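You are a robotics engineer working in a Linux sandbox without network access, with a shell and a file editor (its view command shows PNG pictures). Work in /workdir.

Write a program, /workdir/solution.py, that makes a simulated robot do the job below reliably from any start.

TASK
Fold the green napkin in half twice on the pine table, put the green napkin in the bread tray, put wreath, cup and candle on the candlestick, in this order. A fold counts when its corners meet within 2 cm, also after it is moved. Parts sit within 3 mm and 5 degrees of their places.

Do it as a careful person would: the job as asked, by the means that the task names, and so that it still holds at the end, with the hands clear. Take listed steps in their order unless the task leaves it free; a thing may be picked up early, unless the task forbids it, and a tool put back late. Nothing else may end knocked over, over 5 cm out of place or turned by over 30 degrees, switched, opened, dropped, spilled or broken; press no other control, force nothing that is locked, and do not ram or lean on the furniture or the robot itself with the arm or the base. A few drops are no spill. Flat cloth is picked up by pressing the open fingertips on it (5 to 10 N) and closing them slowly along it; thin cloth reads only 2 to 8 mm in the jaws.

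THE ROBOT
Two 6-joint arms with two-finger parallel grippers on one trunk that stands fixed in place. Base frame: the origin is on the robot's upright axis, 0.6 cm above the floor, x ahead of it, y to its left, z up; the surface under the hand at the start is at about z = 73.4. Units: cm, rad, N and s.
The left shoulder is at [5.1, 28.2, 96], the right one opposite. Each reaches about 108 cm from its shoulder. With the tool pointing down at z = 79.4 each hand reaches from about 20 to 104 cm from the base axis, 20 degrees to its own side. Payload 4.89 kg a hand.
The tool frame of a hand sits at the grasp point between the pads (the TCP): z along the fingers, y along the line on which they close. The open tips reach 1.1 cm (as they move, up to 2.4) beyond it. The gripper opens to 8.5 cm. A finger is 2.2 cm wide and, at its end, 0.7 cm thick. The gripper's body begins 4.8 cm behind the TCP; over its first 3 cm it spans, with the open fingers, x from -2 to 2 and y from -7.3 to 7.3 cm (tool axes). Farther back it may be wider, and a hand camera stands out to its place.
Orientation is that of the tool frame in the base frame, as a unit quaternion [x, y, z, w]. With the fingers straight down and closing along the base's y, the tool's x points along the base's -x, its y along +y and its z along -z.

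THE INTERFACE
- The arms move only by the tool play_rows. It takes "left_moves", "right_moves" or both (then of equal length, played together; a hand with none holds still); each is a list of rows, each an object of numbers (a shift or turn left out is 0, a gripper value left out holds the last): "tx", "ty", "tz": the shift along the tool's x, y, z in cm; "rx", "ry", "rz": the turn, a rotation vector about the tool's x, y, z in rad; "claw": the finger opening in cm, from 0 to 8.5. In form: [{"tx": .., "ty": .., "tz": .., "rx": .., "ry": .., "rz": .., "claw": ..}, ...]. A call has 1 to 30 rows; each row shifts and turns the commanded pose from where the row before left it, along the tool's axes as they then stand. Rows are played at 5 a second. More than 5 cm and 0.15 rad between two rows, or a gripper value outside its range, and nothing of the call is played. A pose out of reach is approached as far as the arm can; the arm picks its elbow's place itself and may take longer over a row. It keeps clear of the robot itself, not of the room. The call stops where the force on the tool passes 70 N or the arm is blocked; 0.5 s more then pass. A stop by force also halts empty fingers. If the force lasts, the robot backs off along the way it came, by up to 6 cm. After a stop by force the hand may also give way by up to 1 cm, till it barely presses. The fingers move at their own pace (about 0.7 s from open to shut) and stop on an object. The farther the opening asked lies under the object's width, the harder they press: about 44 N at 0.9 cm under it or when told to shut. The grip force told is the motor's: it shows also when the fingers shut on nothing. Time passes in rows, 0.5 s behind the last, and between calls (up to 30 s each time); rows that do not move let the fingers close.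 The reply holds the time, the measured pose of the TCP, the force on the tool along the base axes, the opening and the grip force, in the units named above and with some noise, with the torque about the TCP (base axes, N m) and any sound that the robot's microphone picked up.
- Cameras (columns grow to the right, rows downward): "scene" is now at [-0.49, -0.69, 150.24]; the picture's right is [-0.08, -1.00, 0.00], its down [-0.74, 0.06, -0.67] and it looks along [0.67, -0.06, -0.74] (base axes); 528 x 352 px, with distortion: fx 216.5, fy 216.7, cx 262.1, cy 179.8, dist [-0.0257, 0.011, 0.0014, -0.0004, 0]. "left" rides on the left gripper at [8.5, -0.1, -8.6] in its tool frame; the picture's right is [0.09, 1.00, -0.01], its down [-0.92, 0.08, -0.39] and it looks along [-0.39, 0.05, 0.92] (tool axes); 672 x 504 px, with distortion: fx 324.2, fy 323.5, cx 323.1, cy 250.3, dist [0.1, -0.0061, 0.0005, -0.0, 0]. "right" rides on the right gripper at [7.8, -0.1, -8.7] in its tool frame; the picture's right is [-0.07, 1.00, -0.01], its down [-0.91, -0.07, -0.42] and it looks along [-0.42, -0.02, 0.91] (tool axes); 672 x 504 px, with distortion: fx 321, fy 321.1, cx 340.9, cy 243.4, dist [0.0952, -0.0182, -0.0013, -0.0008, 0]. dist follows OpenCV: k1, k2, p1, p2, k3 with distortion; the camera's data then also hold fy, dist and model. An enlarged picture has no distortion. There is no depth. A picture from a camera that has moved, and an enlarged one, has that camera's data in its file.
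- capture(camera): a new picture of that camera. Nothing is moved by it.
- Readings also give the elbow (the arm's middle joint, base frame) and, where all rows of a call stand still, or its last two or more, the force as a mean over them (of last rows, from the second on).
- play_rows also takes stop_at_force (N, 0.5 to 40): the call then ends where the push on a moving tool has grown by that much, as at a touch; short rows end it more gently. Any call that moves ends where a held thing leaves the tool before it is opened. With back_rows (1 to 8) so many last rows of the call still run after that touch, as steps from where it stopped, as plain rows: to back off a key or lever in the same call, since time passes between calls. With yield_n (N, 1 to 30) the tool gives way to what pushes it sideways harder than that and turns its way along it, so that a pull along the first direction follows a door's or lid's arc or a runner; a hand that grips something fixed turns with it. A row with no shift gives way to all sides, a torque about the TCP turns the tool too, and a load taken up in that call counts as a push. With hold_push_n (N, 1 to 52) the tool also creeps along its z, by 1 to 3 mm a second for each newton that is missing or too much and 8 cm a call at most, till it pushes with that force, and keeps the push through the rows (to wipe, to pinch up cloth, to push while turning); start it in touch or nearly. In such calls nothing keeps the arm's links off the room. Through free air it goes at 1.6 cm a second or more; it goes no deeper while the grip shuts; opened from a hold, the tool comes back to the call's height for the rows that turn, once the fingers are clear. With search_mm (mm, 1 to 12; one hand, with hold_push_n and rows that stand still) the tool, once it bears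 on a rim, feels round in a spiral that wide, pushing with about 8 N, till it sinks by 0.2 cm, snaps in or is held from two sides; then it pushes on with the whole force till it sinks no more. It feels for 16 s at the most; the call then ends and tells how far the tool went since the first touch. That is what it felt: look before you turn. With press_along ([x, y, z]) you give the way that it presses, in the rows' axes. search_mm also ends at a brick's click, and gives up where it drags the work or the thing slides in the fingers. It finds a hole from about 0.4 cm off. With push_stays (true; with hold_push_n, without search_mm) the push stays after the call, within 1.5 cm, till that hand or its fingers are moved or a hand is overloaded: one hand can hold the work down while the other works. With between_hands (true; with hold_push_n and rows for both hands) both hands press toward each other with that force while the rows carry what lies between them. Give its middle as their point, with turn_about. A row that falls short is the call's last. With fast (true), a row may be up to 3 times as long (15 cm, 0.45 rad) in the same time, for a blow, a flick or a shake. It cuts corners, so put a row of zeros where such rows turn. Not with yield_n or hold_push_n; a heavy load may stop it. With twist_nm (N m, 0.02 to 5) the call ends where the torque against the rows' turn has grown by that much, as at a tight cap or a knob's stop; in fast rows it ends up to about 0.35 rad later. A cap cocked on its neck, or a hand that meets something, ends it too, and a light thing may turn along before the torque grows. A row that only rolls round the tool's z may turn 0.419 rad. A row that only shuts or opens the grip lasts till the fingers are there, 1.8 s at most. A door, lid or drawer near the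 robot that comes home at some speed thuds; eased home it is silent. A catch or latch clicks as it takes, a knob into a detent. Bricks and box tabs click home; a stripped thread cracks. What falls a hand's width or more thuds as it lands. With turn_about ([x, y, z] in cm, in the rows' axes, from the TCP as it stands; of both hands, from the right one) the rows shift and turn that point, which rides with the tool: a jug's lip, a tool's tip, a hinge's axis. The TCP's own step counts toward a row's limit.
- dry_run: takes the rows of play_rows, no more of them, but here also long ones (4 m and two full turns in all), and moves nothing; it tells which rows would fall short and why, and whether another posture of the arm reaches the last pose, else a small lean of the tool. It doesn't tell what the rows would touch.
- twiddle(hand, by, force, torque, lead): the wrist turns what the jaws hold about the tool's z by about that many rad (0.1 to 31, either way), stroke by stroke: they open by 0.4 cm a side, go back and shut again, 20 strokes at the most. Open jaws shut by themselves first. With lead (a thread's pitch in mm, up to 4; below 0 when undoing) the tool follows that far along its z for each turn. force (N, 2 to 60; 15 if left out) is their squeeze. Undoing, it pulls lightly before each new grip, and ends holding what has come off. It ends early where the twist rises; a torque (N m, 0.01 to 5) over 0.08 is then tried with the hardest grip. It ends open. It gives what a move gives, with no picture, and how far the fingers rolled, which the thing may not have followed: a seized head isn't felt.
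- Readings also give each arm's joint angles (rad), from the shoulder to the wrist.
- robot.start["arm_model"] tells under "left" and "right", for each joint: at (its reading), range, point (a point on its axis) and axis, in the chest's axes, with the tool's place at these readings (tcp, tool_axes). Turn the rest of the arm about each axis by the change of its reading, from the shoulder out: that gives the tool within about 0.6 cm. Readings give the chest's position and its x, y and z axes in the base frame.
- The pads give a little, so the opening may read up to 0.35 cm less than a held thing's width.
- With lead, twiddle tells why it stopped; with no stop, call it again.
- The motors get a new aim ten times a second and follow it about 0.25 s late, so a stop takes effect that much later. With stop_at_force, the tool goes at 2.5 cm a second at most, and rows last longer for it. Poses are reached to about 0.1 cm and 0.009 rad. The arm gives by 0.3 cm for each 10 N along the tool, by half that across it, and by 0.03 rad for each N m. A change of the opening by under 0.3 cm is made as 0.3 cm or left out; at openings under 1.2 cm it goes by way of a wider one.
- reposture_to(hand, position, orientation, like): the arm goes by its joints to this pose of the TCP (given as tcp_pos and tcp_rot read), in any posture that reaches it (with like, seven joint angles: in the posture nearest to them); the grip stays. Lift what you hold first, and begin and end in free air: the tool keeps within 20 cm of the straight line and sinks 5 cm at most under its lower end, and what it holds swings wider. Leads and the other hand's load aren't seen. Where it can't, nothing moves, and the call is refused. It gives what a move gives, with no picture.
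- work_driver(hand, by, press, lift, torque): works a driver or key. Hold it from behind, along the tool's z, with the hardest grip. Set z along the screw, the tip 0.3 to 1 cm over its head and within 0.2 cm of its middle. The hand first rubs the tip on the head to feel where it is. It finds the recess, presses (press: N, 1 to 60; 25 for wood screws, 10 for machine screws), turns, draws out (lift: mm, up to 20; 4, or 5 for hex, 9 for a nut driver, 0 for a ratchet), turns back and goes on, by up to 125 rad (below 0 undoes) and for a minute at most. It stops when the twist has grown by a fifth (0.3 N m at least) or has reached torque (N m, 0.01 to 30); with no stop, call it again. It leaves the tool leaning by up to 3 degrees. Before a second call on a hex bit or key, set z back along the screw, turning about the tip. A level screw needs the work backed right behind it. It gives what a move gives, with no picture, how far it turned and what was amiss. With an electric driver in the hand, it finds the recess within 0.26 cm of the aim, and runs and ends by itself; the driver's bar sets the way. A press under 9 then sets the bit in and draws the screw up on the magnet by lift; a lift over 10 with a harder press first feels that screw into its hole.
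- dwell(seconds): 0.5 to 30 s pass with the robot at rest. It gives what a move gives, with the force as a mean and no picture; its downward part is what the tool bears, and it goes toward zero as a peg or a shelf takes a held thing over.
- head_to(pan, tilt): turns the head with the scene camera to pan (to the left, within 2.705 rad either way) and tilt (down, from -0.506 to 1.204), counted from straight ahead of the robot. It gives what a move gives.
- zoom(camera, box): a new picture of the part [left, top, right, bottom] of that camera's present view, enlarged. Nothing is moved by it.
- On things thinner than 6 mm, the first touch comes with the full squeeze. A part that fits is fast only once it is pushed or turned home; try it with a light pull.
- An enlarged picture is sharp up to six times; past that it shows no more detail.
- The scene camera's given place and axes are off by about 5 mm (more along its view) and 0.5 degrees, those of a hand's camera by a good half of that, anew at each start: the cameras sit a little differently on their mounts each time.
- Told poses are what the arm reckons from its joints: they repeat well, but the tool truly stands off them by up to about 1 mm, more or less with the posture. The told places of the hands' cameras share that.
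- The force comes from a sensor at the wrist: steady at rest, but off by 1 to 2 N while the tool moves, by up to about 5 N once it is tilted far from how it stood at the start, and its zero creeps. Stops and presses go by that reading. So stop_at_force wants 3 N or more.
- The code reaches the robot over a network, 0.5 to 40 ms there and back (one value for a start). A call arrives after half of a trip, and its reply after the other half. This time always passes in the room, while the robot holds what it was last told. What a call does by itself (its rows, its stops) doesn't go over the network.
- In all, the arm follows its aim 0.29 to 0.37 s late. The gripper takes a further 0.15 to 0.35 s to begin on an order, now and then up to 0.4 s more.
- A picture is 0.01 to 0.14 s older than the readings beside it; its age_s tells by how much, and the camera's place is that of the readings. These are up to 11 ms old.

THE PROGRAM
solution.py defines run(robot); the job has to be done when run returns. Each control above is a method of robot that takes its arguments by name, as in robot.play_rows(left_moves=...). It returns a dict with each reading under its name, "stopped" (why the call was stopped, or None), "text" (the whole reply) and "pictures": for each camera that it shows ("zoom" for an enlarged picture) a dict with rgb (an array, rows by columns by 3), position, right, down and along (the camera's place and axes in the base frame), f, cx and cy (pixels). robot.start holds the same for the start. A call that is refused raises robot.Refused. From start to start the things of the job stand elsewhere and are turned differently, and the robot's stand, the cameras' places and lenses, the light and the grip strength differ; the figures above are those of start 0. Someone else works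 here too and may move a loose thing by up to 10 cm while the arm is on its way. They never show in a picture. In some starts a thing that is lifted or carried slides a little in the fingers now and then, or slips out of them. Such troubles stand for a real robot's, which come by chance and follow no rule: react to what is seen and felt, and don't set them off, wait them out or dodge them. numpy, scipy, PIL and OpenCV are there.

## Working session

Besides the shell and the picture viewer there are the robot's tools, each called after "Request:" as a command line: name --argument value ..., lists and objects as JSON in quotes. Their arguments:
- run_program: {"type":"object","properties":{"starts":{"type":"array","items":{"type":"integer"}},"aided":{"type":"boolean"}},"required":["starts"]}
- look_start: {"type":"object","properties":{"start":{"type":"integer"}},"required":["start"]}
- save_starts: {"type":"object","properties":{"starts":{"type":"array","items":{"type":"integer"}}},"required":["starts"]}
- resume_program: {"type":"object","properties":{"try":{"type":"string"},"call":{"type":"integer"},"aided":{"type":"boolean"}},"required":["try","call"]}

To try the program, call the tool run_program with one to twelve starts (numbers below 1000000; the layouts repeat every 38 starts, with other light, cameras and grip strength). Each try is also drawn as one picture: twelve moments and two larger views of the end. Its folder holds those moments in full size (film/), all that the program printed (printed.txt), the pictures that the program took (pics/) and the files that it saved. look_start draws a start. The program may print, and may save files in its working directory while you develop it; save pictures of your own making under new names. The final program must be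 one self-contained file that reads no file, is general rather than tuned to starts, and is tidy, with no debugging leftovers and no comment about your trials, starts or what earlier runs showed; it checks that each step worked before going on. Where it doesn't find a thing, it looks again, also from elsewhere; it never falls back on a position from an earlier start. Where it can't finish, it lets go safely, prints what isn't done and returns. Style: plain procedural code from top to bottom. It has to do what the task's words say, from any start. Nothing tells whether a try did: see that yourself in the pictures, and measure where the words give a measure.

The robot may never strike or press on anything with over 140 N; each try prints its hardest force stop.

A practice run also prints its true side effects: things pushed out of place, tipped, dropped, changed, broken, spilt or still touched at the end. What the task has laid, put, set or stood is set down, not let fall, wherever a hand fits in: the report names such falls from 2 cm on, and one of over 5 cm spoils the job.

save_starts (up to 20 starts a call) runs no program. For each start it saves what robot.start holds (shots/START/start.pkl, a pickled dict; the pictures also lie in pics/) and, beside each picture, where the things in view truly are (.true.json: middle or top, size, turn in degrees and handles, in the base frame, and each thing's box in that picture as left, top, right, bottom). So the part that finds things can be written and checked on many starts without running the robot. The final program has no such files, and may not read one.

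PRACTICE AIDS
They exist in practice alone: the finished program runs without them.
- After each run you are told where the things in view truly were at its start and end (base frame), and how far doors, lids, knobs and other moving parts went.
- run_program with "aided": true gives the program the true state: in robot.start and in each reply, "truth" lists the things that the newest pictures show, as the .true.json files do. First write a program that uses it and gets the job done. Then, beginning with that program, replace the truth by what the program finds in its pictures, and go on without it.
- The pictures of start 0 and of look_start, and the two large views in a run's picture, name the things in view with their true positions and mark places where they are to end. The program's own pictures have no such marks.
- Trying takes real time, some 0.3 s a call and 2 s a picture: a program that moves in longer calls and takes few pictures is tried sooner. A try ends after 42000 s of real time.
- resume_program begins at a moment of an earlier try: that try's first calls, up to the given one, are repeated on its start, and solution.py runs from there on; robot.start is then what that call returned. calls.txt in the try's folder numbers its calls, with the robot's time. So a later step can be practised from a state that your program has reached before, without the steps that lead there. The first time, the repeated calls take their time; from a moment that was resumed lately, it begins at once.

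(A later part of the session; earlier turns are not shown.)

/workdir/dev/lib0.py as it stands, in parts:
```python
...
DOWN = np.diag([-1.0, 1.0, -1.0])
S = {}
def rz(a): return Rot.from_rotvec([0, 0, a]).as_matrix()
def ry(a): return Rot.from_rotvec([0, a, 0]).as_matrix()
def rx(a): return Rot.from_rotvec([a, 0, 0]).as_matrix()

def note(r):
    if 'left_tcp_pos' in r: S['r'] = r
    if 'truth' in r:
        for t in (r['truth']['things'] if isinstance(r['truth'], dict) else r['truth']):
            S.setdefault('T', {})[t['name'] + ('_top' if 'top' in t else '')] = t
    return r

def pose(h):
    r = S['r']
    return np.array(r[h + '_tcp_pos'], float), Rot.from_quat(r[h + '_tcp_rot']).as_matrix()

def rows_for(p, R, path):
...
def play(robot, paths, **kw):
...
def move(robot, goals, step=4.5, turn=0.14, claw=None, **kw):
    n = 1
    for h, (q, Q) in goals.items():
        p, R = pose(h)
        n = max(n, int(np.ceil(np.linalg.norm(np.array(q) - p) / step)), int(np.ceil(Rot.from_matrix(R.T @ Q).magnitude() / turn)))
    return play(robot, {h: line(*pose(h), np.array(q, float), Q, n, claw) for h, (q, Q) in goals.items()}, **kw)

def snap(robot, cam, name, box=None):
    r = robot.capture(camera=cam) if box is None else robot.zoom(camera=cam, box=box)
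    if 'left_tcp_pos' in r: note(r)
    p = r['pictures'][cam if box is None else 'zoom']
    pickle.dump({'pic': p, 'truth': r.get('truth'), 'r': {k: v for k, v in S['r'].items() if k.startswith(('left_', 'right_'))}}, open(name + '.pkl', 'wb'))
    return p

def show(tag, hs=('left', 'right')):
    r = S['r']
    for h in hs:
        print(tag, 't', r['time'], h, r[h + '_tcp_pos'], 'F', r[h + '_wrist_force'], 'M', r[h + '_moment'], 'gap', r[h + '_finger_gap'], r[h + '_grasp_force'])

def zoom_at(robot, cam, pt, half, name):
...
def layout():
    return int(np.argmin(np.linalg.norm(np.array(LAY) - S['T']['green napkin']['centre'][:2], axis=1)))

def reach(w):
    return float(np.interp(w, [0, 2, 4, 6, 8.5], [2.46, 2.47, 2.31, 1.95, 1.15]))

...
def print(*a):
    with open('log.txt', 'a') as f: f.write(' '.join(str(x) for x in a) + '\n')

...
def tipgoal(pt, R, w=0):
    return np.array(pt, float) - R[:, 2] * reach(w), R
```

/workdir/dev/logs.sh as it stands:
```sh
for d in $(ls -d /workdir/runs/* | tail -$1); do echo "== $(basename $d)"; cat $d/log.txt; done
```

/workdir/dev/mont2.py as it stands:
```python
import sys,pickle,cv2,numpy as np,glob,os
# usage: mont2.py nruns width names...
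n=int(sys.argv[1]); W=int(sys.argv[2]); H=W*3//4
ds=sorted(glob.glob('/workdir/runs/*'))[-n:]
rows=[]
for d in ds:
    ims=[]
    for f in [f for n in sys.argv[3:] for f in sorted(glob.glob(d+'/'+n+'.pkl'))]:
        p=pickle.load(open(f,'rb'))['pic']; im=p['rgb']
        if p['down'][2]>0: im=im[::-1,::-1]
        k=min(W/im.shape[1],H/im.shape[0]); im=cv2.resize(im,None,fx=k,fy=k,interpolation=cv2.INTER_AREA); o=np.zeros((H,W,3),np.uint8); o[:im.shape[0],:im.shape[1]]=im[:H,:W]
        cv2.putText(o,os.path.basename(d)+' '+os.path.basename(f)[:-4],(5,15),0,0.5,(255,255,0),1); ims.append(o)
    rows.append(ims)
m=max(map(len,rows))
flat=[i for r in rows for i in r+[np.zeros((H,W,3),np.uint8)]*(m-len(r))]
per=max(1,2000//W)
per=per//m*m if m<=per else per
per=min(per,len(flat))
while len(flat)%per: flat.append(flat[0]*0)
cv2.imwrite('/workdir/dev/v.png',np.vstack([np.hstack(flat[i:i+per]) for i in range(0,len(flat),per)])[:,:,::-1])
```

Request:
run_program --starts '[19,10]' --aided true

```text
start 19: the program ran to its end; ended at 43 s after 44 calls; force stops 0; side effects: none; picture: runs/012_start19/film.png
truly, at the start (base frame, cm): green napkin middle [71.9, -10.3, 73.3], its own corners [[50.6, 8.3, 73.3], [53.4, -31.6, 73.3], [93.3, -28.8, 73.3], [90.5, 11.1, 73.3]], 100% lying open; pine table top [83.1, -60.3, 73.2], turned -180.0 degrees; bread tray top [64.4, -49.1, 73.9], turned -88.0 degrees; brass candlestick middle [93.3, 25.7, 78.1], turned -135.0 degrees; leaf wreath middle [72.6, 26.0, 74.0], turned -111.0 degrees; drip cup middle [73.5, 15.5, 74.0], turned -85.0 degrees; red candle middle [54.1, 23.1, 74.6], turned 71.0 degrees; candle rest middle [54.8, 24.2, 73.8], turned -60.0 degrees; bread tray middle [64.4, -49.1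, 74.6], turned -88.0 degrees
truly, at the end (base frame, cm): green napkin middle [67.6, -11.3, 73.5], its own corners [[76.8, 8.3, 74.7], [77.4, -30.0, 73.3], [75.7, -31.6, 73.3], [76.5, 8.4, 73.3]], 52% lying open; pine table top [83.1, -60.3, 73.2], turned -180.0 degrees; bread tray top [64.4, -49.1, 73.9], turned -88.0 degrees; brass candlestick middle [93.3, 25.7, 78.1], turned -135.0 degrees; leaf wreath middle [72.6, 26.0, 74.0], turned -111.0 degrees; drip cup middle [73.5, 15.5, 74.0], turned -85.0 degrees; red candle middle [54.1, 23.1, 74.6], turned 71.0 degrees; bread tray middle [64.4, -49.1, 74.6], turned -88.0 degrees; candle rest middle [54.8, 24.2, 73.8], turned -60.0 degrees

start 10: the program ran to its end; ended at 43 s after 44 calls; force stops 0; side effects: none; picture: runs/012_start10/film.png
truly, at the start (base frame, cm): green napkin middle [63.7, 0.3, 74.1], its own corners [[43.5, 20.0, 74.1], [43.9, -19.9, 74.1], [83.9, -19.5, 74.1], [83.5, 20.5, 74.1]], 100% lying open; pine table top [71.1, -51.1, 74.1], turned -180.0 degrees; bread tray top [65.4, -37.8, 74.7], turned -85.0 degrees; brass candlestick middle [85.3, 33.8, 78.7], turned -99.0 degrees; leaf wreath middle [57.7, 35.7, 74.8], turned -79.0 degrees; drip cup middle [53.8, 23.9, 74.8], turned -99.0 degrees; red candle middle [45.7, 30.3, 75.3], turned 59.0 degrees; candle rest middle [45.9, 31.2, 74.6], turned -73.0 degrees; bread tray middle [65.4, -37.8, 75.3], turned -85.0 degrees
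truly, at the end (base frame, cm): green napkin middle [55.1, 0.0, 74.2], its own corners [[56.7, 18.0, 76.9], [57.5, -19.9, 74.6], [63.9, -20.0, 74.1], [64.0, 19.9, 74.1]], 47% lying open; pine table top [71.1, -51.1, 74.1], turned -180.0 degrees; bread tray top [65.4, -37.8, 74.7], turned -85.0 degrees; brass candlestick middle [85.3, 33.8, 78.7], turned -99.0 degrees; leaf wreath middle [57.7, 35.7, 74.8], turned -79.0 degrees; drip cup middle [53.8, 23.9, 74.8], turned -99.0 degrees; red candle middle [45.7, 30.3, 75.3], turned 59.0 degrees; candle rest middle [45.9, 31.2, 74.6], turned -73.0 degrees; bread tray middle [65.4, -37.8, 75.3], turned -85.0 degrees
```

```bash
cd /workdir/dev; sh logs.sh 2 | sed 's/M \[[^]]*\]//' | grep -v -E '^(touch|press)'; python3 mont2.py 2 400 'a*'
```

```text
== 012_start10
start [[6.4, 20.0, 0.0], [6.8, -19.9, 0.0], [46.8, -19.5, 0.0], [46.4, 20.5, 0.0]] top 0.0 1.0 gaps 8.52 0.0 8.52 0.1
dragged [[-2.7, 20.2, -0.1], [-2.7, -19.8, -0.3], [37.3, -19.9, 0.0], [37.3, 20.1, 0.0]] top 0.0 1.0 gaps 2.04 0.0 2.04 0.0
{'left': np.float64(0.1585582806376998), 'right': np.float64(0.14334756890536537)}
in t 13.9 left [38.48, 17.98, 74.78] F [-16.8, 1.4, -1.5]  gap 8.37 9.6
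in t 13.9 right [38.59, -17.59, 74.82] F [-10.0, -1.6, -2.4]  gap 8.31 6.8
scooped [[-2.4, 20.0, 1.5], [-1.4, -19.2, 3.2], [37.3, -19.9, 0.0], [37.3, 20.1, 0.0]] top 3.2 1.0 gaps 8.55 11.2 8.04 0.0
closed t 18.3 left [36.63, 17.76, 77.4] F [-2.6, -1.1, 1.3]  gap 0.15 2.4
closed t 18.3 right [35.99, -17.48, 76.56] F [1.2, -2.4, 1.6]  gap 0.15 23.7
closed [[-0.7, 17.7, 3.5], [-1.8, -18.7, 3.3], [36.9, -20.2, 0.0], [37.4, 19.8, 0.0]] top 3.5 1.0 gaps 0.15 2.4 0.15 23.7
mid [[24.5, 17.8, 16.1], [24.5, -18.7, 16.9], [36.7, -20.0, 0.0], [36.8, 20.0, 0.0]] top 16.9 0.52 gaps 0.15 2.5 0.15 23.5
end [[34.5, 17.7, 4.8], [34.4, -18.8, 5.5], [36.7, -20.0, 0.0], [36.8, 19.9, 0.0]] top 5.5 0.48 gaps 0.15 2.2 0.15 23.8
open [[32.1, 17.3, 5.6], [32.4, -17.6, 4.7], [36.7, -20.0, 0.0], [36.8, 20.0, 0.0]] top 5.6 0.48 gaps 4.95 0.1 5.01 0.1
up [[29.6, 18.0, 2.7], [30.3, -19.9, 0.5], [36.7, -20.0, 0.0], [36.8, 20.0, 0.0]] top 3.1 0.48 gaps 4.95 0.0 5.01 0.1
dragged [[19.6, 18.0, 2.8], [20.4, -19.9, 0.5], [26.8, -20.0, 0.0], [26.9, 19.9, 0.0]] top 3.0 0.47 gaps 1.95 0.1 2.01 0.2
== 012_start19
start [[1.5, 8.3, 0.1], [4.3, -31.6, 0.1], [44.2, -28.8, 0.1], [41.4, 11.1, 0.1]] top 0.1 1.0 gaps 8.52 0.1 8.52 0.0
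dragged [[-2.4, 8.8, 0.0], [-2.9, -31.0, -0.3], [36.7, -31.8, 0.1], [37.5, 8.2, 0.1]] top 0.1 1.0 gaps 2.04 0.1 2.0 0.0
{'left': np.float64(0.0), 'right': np.float64(0.5991125105047457)}
in t 13.7 left [50.7, 6.81, 73.79] F [-7.0, -2.2, -1.3]  gap 8.28 5.3
in t 13.7 right [50.48, -28.35, 74.1] F [-9.8, 0.2, 2.0]  gap 8.24 5.3
scooped [[-1.1, 8.5, 3.0], [-2.3, -30.7, 2.4], [36.7, -31.8, 0.1], [37.5, 8.2, 0.1]] top 3.0 1.0 gaps 8.08 0.0 8.44 9.0
closed t 18.2 left [47.88, 6.83, 75.66] F [2.8, -1.1, 2.3]  gap 0.16 20.9
closed t 18.2 right [48.37, -27.57, 76.19] F [0.1, 1.6, 0.3]  gap 0.16 4.2
closed [[-1.4, 8.4, 2.7], [-0.4, -28.9, 2.5], [36.7, -31.6, 0.1], [37.2, 8.4, 0.1]] top 2.7 1.0 gaps 0.16 20.9 0.16 4.2
mid [[24.5, 7.7, 16.0], [24.5, -29.5, 15.1], [36.5, -31.6, 0.1], [37.3, 8.4, 0.1]] top 16.0 0.53 gaps 0.16 20.8 0.16 4.1
end [[34.5, 7.7, 4.7], [34.6, -29.8, 3.9], [36.5, -31.6, 0.1], [37.3, 8.4, 0.1]] top 4.7 0.5 gaps 0.16 20.7 0.16 4.3
open [[32.2, 7.4, 5.8], [36.9, -30.3, 2.8], [36.5, -31.6, 0.1], [37.3, 8.4, 0.1]] top 5.8 0.5 gaps 5.04 0.0 5.0 0.1
up [[37.7, 8.3, 1.5], [38.3, -30.0, 0.1], [36.5, -31.6, 0.1], [37.3, 8.4, 0.1]] top 2.6 0.52 gaps 5.04 0.1 5.0 0.1
dragged [[27.7, 8.3, 1.5], [28.3, -30.0, 0.1], [26.6, -31.6, 0.1], [27.4, 8.4, 0.1]] top 2.6 0.52 gaps 2.04 0.0 2.0 0.1
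```

View /workdir/dev/v.png

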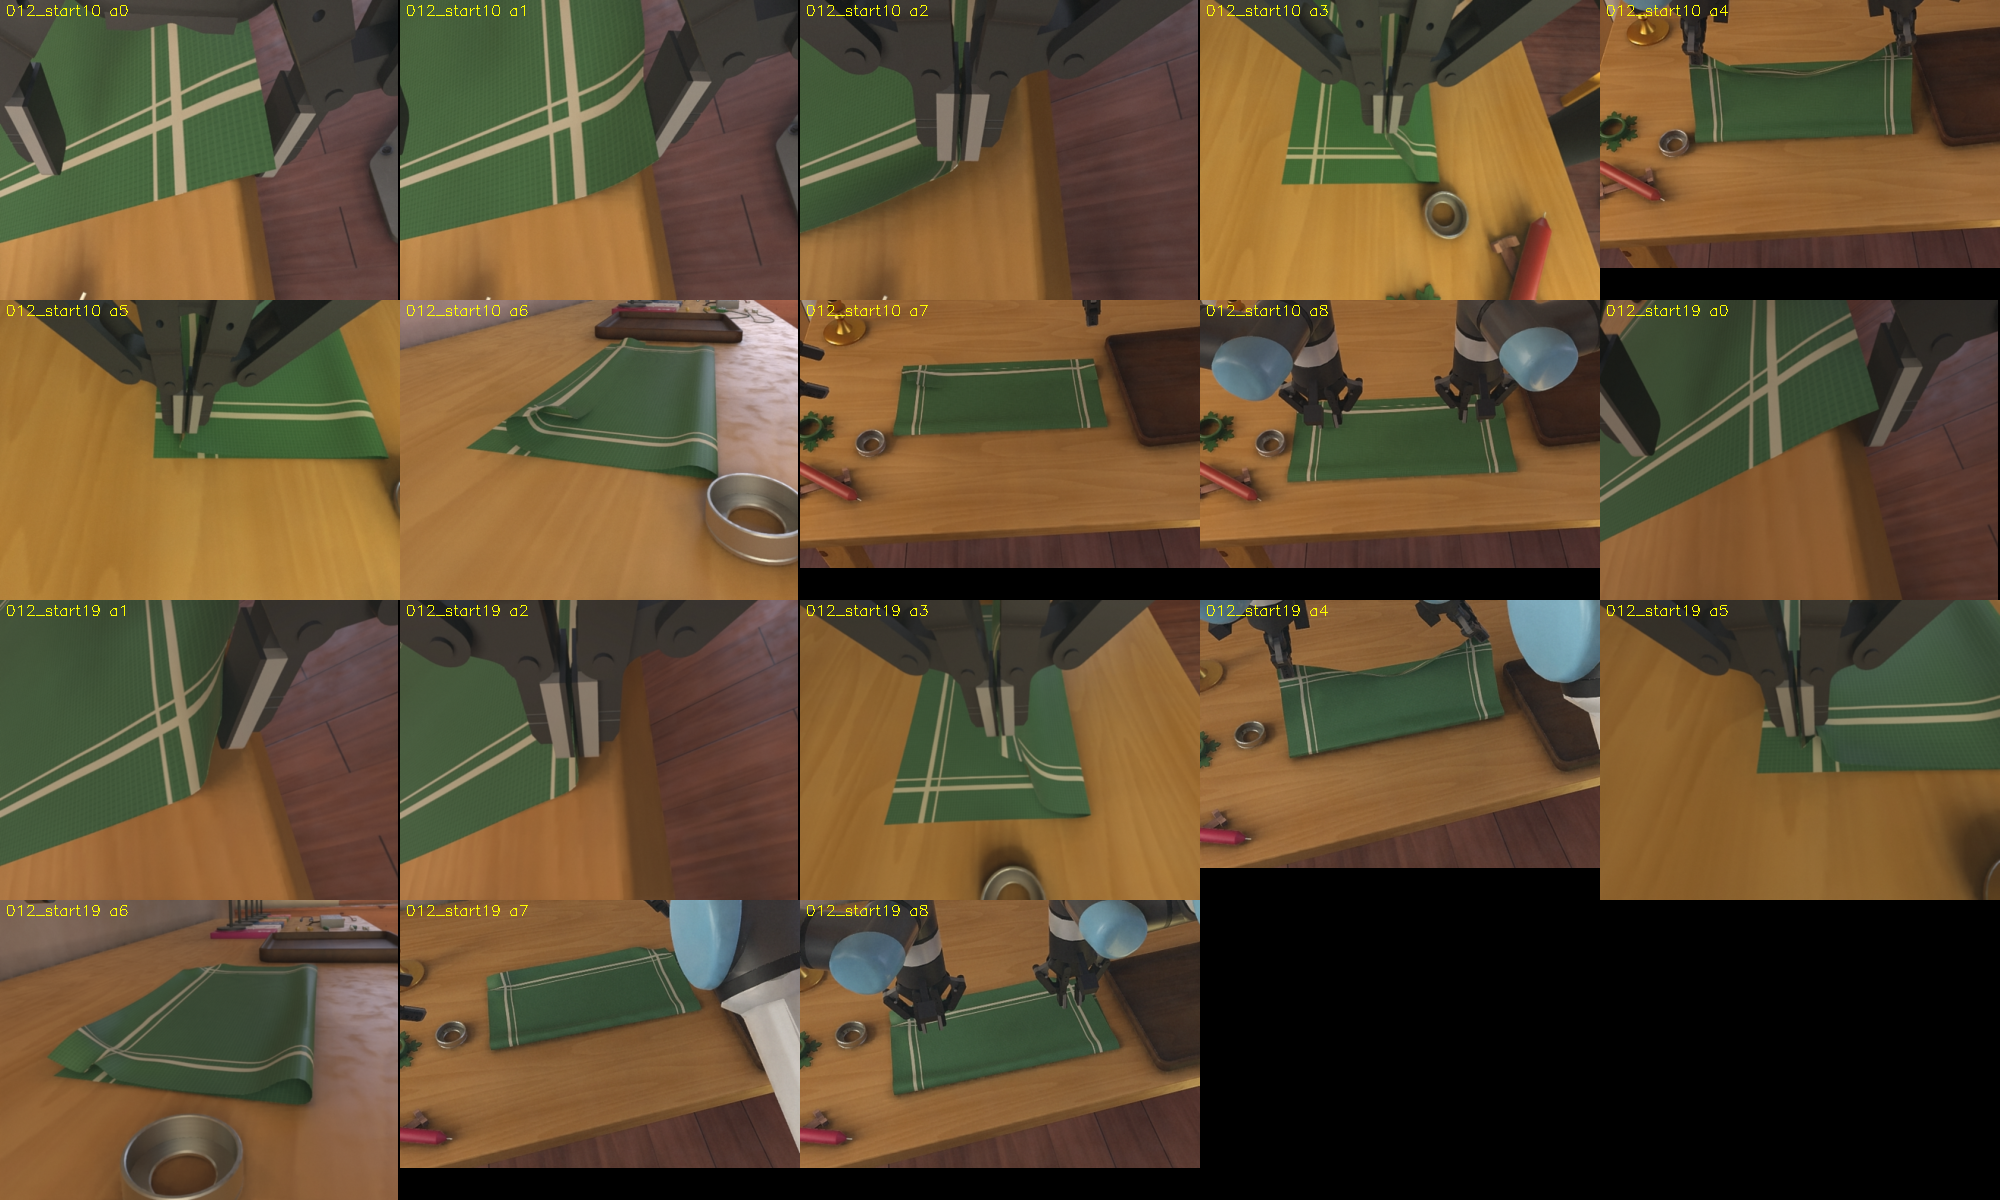

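```bash
cd /workdir/dev; cat > e11.py <<'E'

H = ('left', 'right'); SG = {'left': 1, 'right': -1}
def W(x, y, z): return S['O'] + S['F'] @ [x, y, z]
def napl(robot, tag):
    note(robot.capture(camera='scene')); t = S['T']['green napkin']
    C = (np.array(t['own_corners']) - S['O']) @ S['F']
    print('%-8s' % tag, ' '.join('%.1f,%.1f,%.1f' % tuple(c) for c in C), 'top %.1f' % (t['top_z'] - S['O'][2]), t['lies_open'], 'gaps', S['r']['left_finger_gap'], S['r']['right_finger_gap']); return C

def drag(robot, pts, yaw, w, pivot, turn, shift, zc=0.1):
    F = S['F']; pivot = np.array([*pivot, 0]); shift = np.array([*shift, 0])
    def at(h, f, z): return tipgoal(W(*(pivot + shift * f + rz(turn * f) @ ([*pts[h], 0] - pivot) + [0, 0, z])), F @ rz(yaw[h] + turn * f) @ DOWN, w)
    move(robot, {h: at(h, 0, 7) for h in pts}, claw=w)
    move(robot, {h: at(h, 0, zc) for h in pts}, step=1.2)
    n = int(np.clip(max(abs(turn) / 0.06, np.linalg.norm(shift) / 1.0), 4, 28))
    r = note(robot.play_rows(**{h + '_moves': [{}] + rows_for(*at(h, 0, 0), [(*at(h, k / n, 0), None) for k in range(1, n + 1)]) for h in pts}, hold_push_n=4.5))
    if 'short' in r['text'] or r['stopped']: print([l for l in r['text'].split('\n') if 'short' in l or 'stop' in l])
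    move(robot, {h: (pose(h)[0] + [0, 0, 8], pose(h)[1]) for h in pts})

def hem(h, x, y, z, th, sk, w=0, yaw=0):
    P = S['F'] @ rz(yaw) @ ry(-th)
    R = P @ rx(SG[h] * sk) @ rz(-SG[h] * np.pi / 2) @ DOWN
    return W(x, y, z) + P[:, 2] * 0.9 * abs(np.sin(sk)) - R[:, 2] * reach(w) + P[:, 0] * w / 2, R

TH = 0.65
def scoop(robot, Y, sk):
    at = lambda x, z, w: {h: hem(h, x, Y[h], z, TH, sk[h], w) for h in Y}
    move(robot, at(-3.4, 7, 8), claw=8)
    move(robot, at(-3.4, -2.7, 8), step=2.5)
    move(robot, at(-0.6, -2.7, 8), step=1); show('in', Y)
    move(robot, at(-0.6, 0.5, 8), step=0.7); napl(robot, 'scooped')
    play(robot, {h: [(*at(-0.6 + 0.1 * k, 0.5, 8 - k)[h], 8 - k) for k in (1, 2, 3, 4, 5, 6, 8, 8, 8, 8)] for h in Y})
    return napl(robot, 'closed')

def fold(robot, Y, sk, held, far, tag):
    C = scoop(robot, Y, sk)
    te = -0.3
    paths = {}; goal = {}
    for h in H:
        p, R = hem(h, 0.2, Y[h], 0.5, TH, sk[h])
        v = ry(-TH).T @ (C[held[h]] - [0.2, Y[h], 0.5]); print(h, 'in hand', v.round(2))
        goal[h] = (C[far[h]][0] - v[2] - 0.3, C[far[h]][1] - v[1])
    def arc(h, a):
        f = (1 - np.cos(a)) / 2
        return (*hem(h, 0.2 + (goal[h][0] - 0.2) * f, Y[h] + (goal[h][1] - Y[h]) * min(1, 3 * f), 0.5 + 12 * np.sin(a) + 1.0 * a / np.pi, TH + (te - TH) * min(1, a / 2.3), sk[h]), None)
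    play(robot, {h: [arc(h, a) for a in np.linspace(0, np.pi, 28)[1:]] for h in H})
    napl(robot, 'end'); snap(robot, 'left', tag + '0')
    play(robot, {h: [(*hem(h, goal[h][0] + dx, goal[h][1], z, te, sk[h], w), w) for dx, z, w in [(-0.7, 1.6, 2.5), (0, 1.9, 2.5), (0.5, 1.9, 2.5), (1.5, 1.9, 2.5), (2.5, 2.0, 2.5), (3.5, 2.5, 2.5), (4, 5, 2.5), (3, 9, 2.5)]] for h in H})
    C = napl(robot, 'open')
    zoom_at(robot, 'scene', W(28, C[:, 1].mean(), 0), 22, tag + '1')
    return C

def run(robot):
    note(robot.start)
    T = S['T']; L = layout()
    tb = T['pine table_top']; z0 = tb['top'][2]
    a0 = np.radians(tb['yaw'] + 180); F = S['F'] = rz(a0); O = np.array(tb['top']) - 35 * F[:, 0]; S['O'] = O - F[:, 1] * (O @ F[:, 1])
    OV = 2.0
    ang = lambda v: np.arctan2(v[1], v[0])
    wrap = lambda a: (a + np.pi) % (2 * np.pi) - np.pi
    C = napl(robot, 'start')[:, :2]
    m = (C[0] + C[1]) / 2; t = wrap(np.pi / 2 - ang(C[0] - C[1]))
    drag(robot, {'left': C[0] + [6, -6], 'right': C[1] + [6, 6]}, {h: 0 for h in H}, 5, m, t, [-OV - m[0], C[:, 1].mean() - m[1]])
    C = napl(robot, 'dragged')
    Y = {'left': C[0][1] - 2, 'right': C[1][1] + 2}
    sk = {h: np.arcsin(np.clip((SG[h] * W(0, Y[h], 0)[1] - 14) / 26.6, 0, 0.6)) for h in H}
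    C = fold(robot, Y, sk, {'left': 0, 'right': 1}, {'left': 3, 'right': 2}, 'a')[:, :2]
    # turn the strip: left end comes to the edge
    far = (C[2] + C[3]) / 2; mid = far - [9.3, 0]
    t = wrap(np.pi - ang(C[3] - C[2]))
    drag(robot, {'left': far + [-6.5, 13], 'right': far + [-6.5, -13]}, {'left': -np.pi / 2, 'right': -np.pi / 2}, 6, mid, t, [20 - OV - mid[0], 0], 0.25)
    C = napl(robot, 'turned')
    move(robot, {h: hem(h, 0, SG[h] * 18, 15, TH, 0) for h in H})
    zoom_at(robot, 'scene', W(18, mid[1], 0), 25, 'b')
    ye = max(C[0][1], C[3][1])
    Y = {'left': ye + 2, 'right': ye - 15}
    Y = {'left': ye - 2.5, 'right': ye - 16.5}
    yc = W(0, ye - 9.5, 0)[1]
    sk = {h: np.arcsin((SG[h] * (W(0, Y[h], 0)[1] - np.clip(yc, -3, 3)) - 11) / 26.6) for h in H}
    C = fold(robot, Y, sk, {'left': 3, 'right': 3}, {'left': 2, 'right': 2}, 'c')
    move(robot, {'left': (W(20, Y['left'] + 14, 14), rz(-1.1) @ ry(-0.9) @ DOWN), 'right': (W(20, Y['right'] - 14, 14), rz(1.1) @ ry(-0.9) @ DOWN)}, claw=8.5)
    zoom_at(robot, 'left', W(28, Y['left'], 0), 12, 'd0')
    zoom_at(robot, 'right', W(28, Y['right'], 0), 12, 'd1')
E
cat lib0.py e11.py > ../solution.py
```

```text
(no output)
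```

Request:
run_program --starts '[19,10]' --aided true

```text
start 19: the program crashed; ended at 42 s after 36 calls; force stops 0; side effects: none; picture: runs/013_start19/film.png
truly, at the start (base frame, cm): green napkin middle [71.9, -10.3, 73.3], its own corners [[50.6, 8.3, 73.3], [53.4, -31.6, 73.3], [93.3, -28.8, 73.3], [90.5, 11.1, 73.3]], 100% lying open; pine table top [83.1, -60.3, 73.2], turned -180.0 degrees; bread tray top [64.4, -49.1, 73.9], turned -88.0 degrees; brass candlestick middle [93.3, 25.7, 78.1], turned -135.0 degrees; leaf wreath middle [72.6, 26.0, 74.0], turned -111.0 degrees; drip cup middle [73.5, 15.5, 74.0], turned -85.0 degrees; red candle middle [54.1, 23.1, 74.6], turned 71.0 degrees; candle rest middle [54.8, 24.2, 73.8], turned -60.0 degrees; bread tray middle [64.4, -49.1, 74.6], turned -88.0 degrees
truly, at the end (base frame, cm): green napkin middle [77.1, -10.6, 73.4], its own corners [[86.0, 9.4, 73.3], [86.3, -29.4, 75.5], [85.8, -30.5, 73.3], [85.1, 9.5, 73.3]], 48% lying open; bread tray top [64.4, -49.1, 73.9], turned -88.0 degrees; brass candlestick middle [93.3, 25.7, 78.1], turned -135.0 degrees; leaf wreath middle [72.6, 26.0, 74.0], turned -111.0 degrees; drip cup middle [73.5, 15.5, 74.0], turned -85.0 degrees; red candle middle [54.1, 23.1, 74.6], turned 71.0 degrees; candle rest middle [54.8, 24.2, 73.8], turned -60.0 degrees
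Traceback (most recent call last):
  File "solution.py", line 174, in run
    C = fold(robot, Y, sk, {'left': 3, 'right': 3}, {'left': 2, 'right': 2}, 'c')
  File "solution.py", line 140, in fold
    play(robot, {h: [arc(h, a) for a in np.linspace(0, np.pi, 28)[1:]] for h in H})
    ~~~~^^^^^^^^^^^^^^^^^^^^^^^^^^^^^^^^^^^^^^^^^^^^^^^^^^^^^^^^^^^^^^^^^^^^^^^^^^^
  File "solution.py", line 37, in play
    r = note(robot.play_rows(**{h + '_moves': v[i:i + 30] for h, v in rows.items()}, **kw))
             ~~~~~~~~~~~~~~~^^^^^^^^^^^^^^^^^^^^^^^^^^^^^^^^^^^^^^^^^^^^^^^^^^^^^^^^^^^^^^
Refused: row 7 steps farther than a row can; nothing moved

start 10: the program crashed; ended at 45 s after 36 calls; force stops 0; side effects: none; picture: runs/013_start10/film.png
truly, at the start (base frame, cm): green napkin middle [63.7, 0.3, 74.1], its own corners [[43.5, 20.0, 74.1], [43.9, -19.9, 74.1], [83.9, -19.5, 74.1], [83.5, 20.5, 74.1]], 100% lying open; pine table top [71.1, -51.1, 74.1], turned -180.0 degrees; bread tray top [65.4, -37.8, 74.7], turned -85.0 degrees; brass candlestick middle [85.3, 33.8, 78.7], turned -99.0 degrees; leaf wreath middle [57.7, 35.7, 74.8], turned -79.0 degrees; drip cup middle [53.8, 23.9, 74.8], turned -99.0 degrees; red candle middle [45.7, 30.3, 75.3], turned 59.0 degrees; candle rest middle [45.9, 31.2, 74.6], turned -73.0 degrees; bread tray middle [65.4, -37.8, 75.3], turned -85.0 degrees
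truly, at the end (base frame, cm): green napkin middle [65.7, 0.5, 74.2], its own corners [[74.3, 20.3, 74.2], [74.6, -18.7, 74.8], [75.5, -19.6, 74.1], [75.5, 20.4, 74.1]], 53% lying open; bread tray top [65.4, -37.8, 74.7], turned -85.0 degrees; brass candlestick middle [85.3, 33.8, 78.7], turned -99.0 degrees; leaf wreath middle [57.7, 35.7, 74.8], turned -79.0 degrees; drip cup middle [53.8, 23.9, 74.8], turned -99.0 degrees; red candle middle [45.7, 30.3, 75.3], turned 59.0 degrees; candle rest middle [45.9, 31.2, 74.6], turned -73.0 degrees
Traceback (most recent call last):
  File "solution.py", line 174, in run
    C = fold(robot, Y, sk, {'left': 3, 'right': 3}, {'left': 2, 'right': 2}, 'c')
  File "solution.py", line 140, in fold
    play(robot, {h: [arc(h, a) for a in np.linspace(0, np.pi, 28)[1:]] for h in H})
    ~~~~^^^^^^^^^^^^^^^^^^^^^^^^^^^^^^^^^^^^^^^^^^^^^^^^^^^^^^^^^^^^^^^^^^^^^^^^^^^
  File "solution.py", line 37, in play
    r = note(robot.play_rows(**{h + '_moves': v[i:i + 30] for h, v in rows.items()}, **kw))
             ~~~~~~~~~~~~~~~^^^^^^^^^^^^^^^^^^^^^^^^^^^^^^^^^^^^^^^^^^^^^^^^^^^^^^^^^^^^^^
Refused: row 7 steps farther than a row can; nothing moved
```

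```bash
cd /workdir/dev; sh logs.sh 2 | sed 's/M \[[^]]*\]//' | grep -v -E '^(touch|press)'; python3 mont2.py 2 400 'a*' 'b*' 'c*' 'd*'
```

```text
== 013_start10
start    7.4,20.0,0.0 7.8,-19.9,0.0 47.8,-19.5,0.0 47.4,20.5,0.0 top 0.0 1.0 gaps 8.52 8.52
dragged  -1.9,20.3,-0.3 -1.9,-19.7,-0.4 38.1,-19.7,0.0 38.1,20.3,0.0 top 0.0 1.0 gaps 5.04 5.04
in t 13.4 left [37.81, 18.06, 74.98] F [-3.1, 0.1, 0.9]  gap 8.04 0.0
in t 13.4 right [37.82, -17.55, 75.03] F [1.2, -2.6, 1.5]  gap 8.04 0.0
scooped  -1.4,20.1,2.1 -1.3,-19.4,2.2 38.1,-19.7,0.0 38.1,20.3,0.0 top 2.2 1.0 gaps 8.04 8.04
closed   -1.0,19.7,2.1 -1.0,-19.0,2.1 38.1,-19.7,0.0 38.1,20.3,0.0 top 2.1 1.0 gaps 0.15 0.15
left in hand [0.01 1.4  2.  ]
right in hand [ 0.01 -1.3   2.  ]
end      36.4,20.2,3.3 36.4,-19.5,3.3 39.3,-19.7,0.0 39.4,20.3,0.0 top 3.3 0.54 gaps 0.15 0.15
open     38.2,20.3,0.1 38.5,-18.7,0.7 39.4,-19.6,0.0 39.4,20.4,0.0 top 1.1 0.53 gaps 2.55 2.55
['right hand out of reach, approached as far as the arm can: row 2 (row 2: joint 6 at its end (1 is at the shoulder); short by 0.3 cm and 0.052 rad)']
turned   38.2,20.3,0.1 38.5,-18.7,0.7 39.4,-19.6,0.0 39.4,20.4,0.0 top 1.1 0.53 gaps 6.03 6.03
in t 40.3 left [35.96, 17.77, 74.93] F [-1.7, -0.3, 1.2]  gap 8.04 0.0
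in t 40.3 right [35.22, 3.27, 75.96] F [0.8, 0.5, 1.1]  gap 8.04 0.1
scooped  38.2,20.3,0.1 38.5,-18.7,0.7 39.4,-19.6,0.0 39.4,20.4,0.0 top 1.1 0.53 gaps 8.04 8.04
closed   38.2,20.3,0.1 38.5,-18.7,0.7 39.4,-19.6,0.0 39.4,20.4,0.0 top 1.1 0.53 gaps 0.0 0.0
left in hand [ 30.9    2.5  -24.12]
right in hand [ 30.9   16.5  -24.12]
== 013_start19
start    2.5,8.3,0.1 5.3,-31.6,0.1 45.2,-28.8,0.1 42.4,11.1,0.1 top 0.1 1.0 gaps 8.52 8.52
dragged  -1.9,9.7,-0.4 -1.9,-30.3,-0.3 38.0,-30.2,0.1 38.0,9.8,0.1 top 0.1 1.0 gaps 5.04 5.04
in t 12.4 left [50.0, 7.67, 74.02] F [0.8, -0.4, -0.8]  gap 8.04 0.0
in t 12.4 right [49.8, -27.59, 74.23] F [-0.2, 1.8, 0.2]  gap 8.04 0.0
scooped  -1.5,9.5,2.1 -1.5,-30.0,2.0 38.0,-30.2,0.1 38.0,9.8,0.1 top 2.1 1.0 gaps 8.04 8.04
closed   -1.0,9.3,2.1 -1.3,-29.5,2.6 37.3,-30.7,0.1 37.9,9.3,0.1 top 2.6 1.0 gaps 0.16 0.16
left in hand [0.01 1.6  2.  ]
right in hand [ 0.08 -1.2   2.58]
end      36.1,9.2,3.4 35.1,-30.8,4.0 37.6,-30.6,0.1 37.1,9.4,0.1 top 4.0 0.48 gaps 0.16 0.16
open     36.4,9.5,0.1 36.7,-28.6,3.7 37.7,-30.5,0.1 37.0,9.5,0.1 top 3.7 0.48 gaps 2.44 2.48
['right hand out of reach, approached as far as the arm can: row 2 (row 2: joint 6 at its end (1 is at the shoulder); short by 0.4 cm and 0.052 rad)']
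turned   37.9,9.4,0.1 38.2,-29.4,2.3 37.7,-30.5,0.1 37.0,9.5,0.1 top 2.3 0.48 gaps 6.04 6.08
in t 37.8 left [49.8, 7.27, 74.12] F [1.0, -0.1, 0.1]  gap 8.04 0.0
in t 37.8 right [49.86, -7.23, 74.1] F [0.9, 0.6, 2.4]  gap 8.08 0.1
scooped  37.9,9.4,0.1 38.2,-29.4,2.3 37.7,-30.5,0.1 37.0,9.5,0.1 top 2.3 0.48 gaps 8.04 8.08
closed   37.9,9.4,0.1 38.2,-29.4,2.3 37.7,-30.5,0.1 37.0,9.5,0.1 top 2.3 0.48 gaps 0.0 0.0
left in hand [ 29.05   2.5  -22.59]
right in hand [ 29.05  16.5  -22.59]
```

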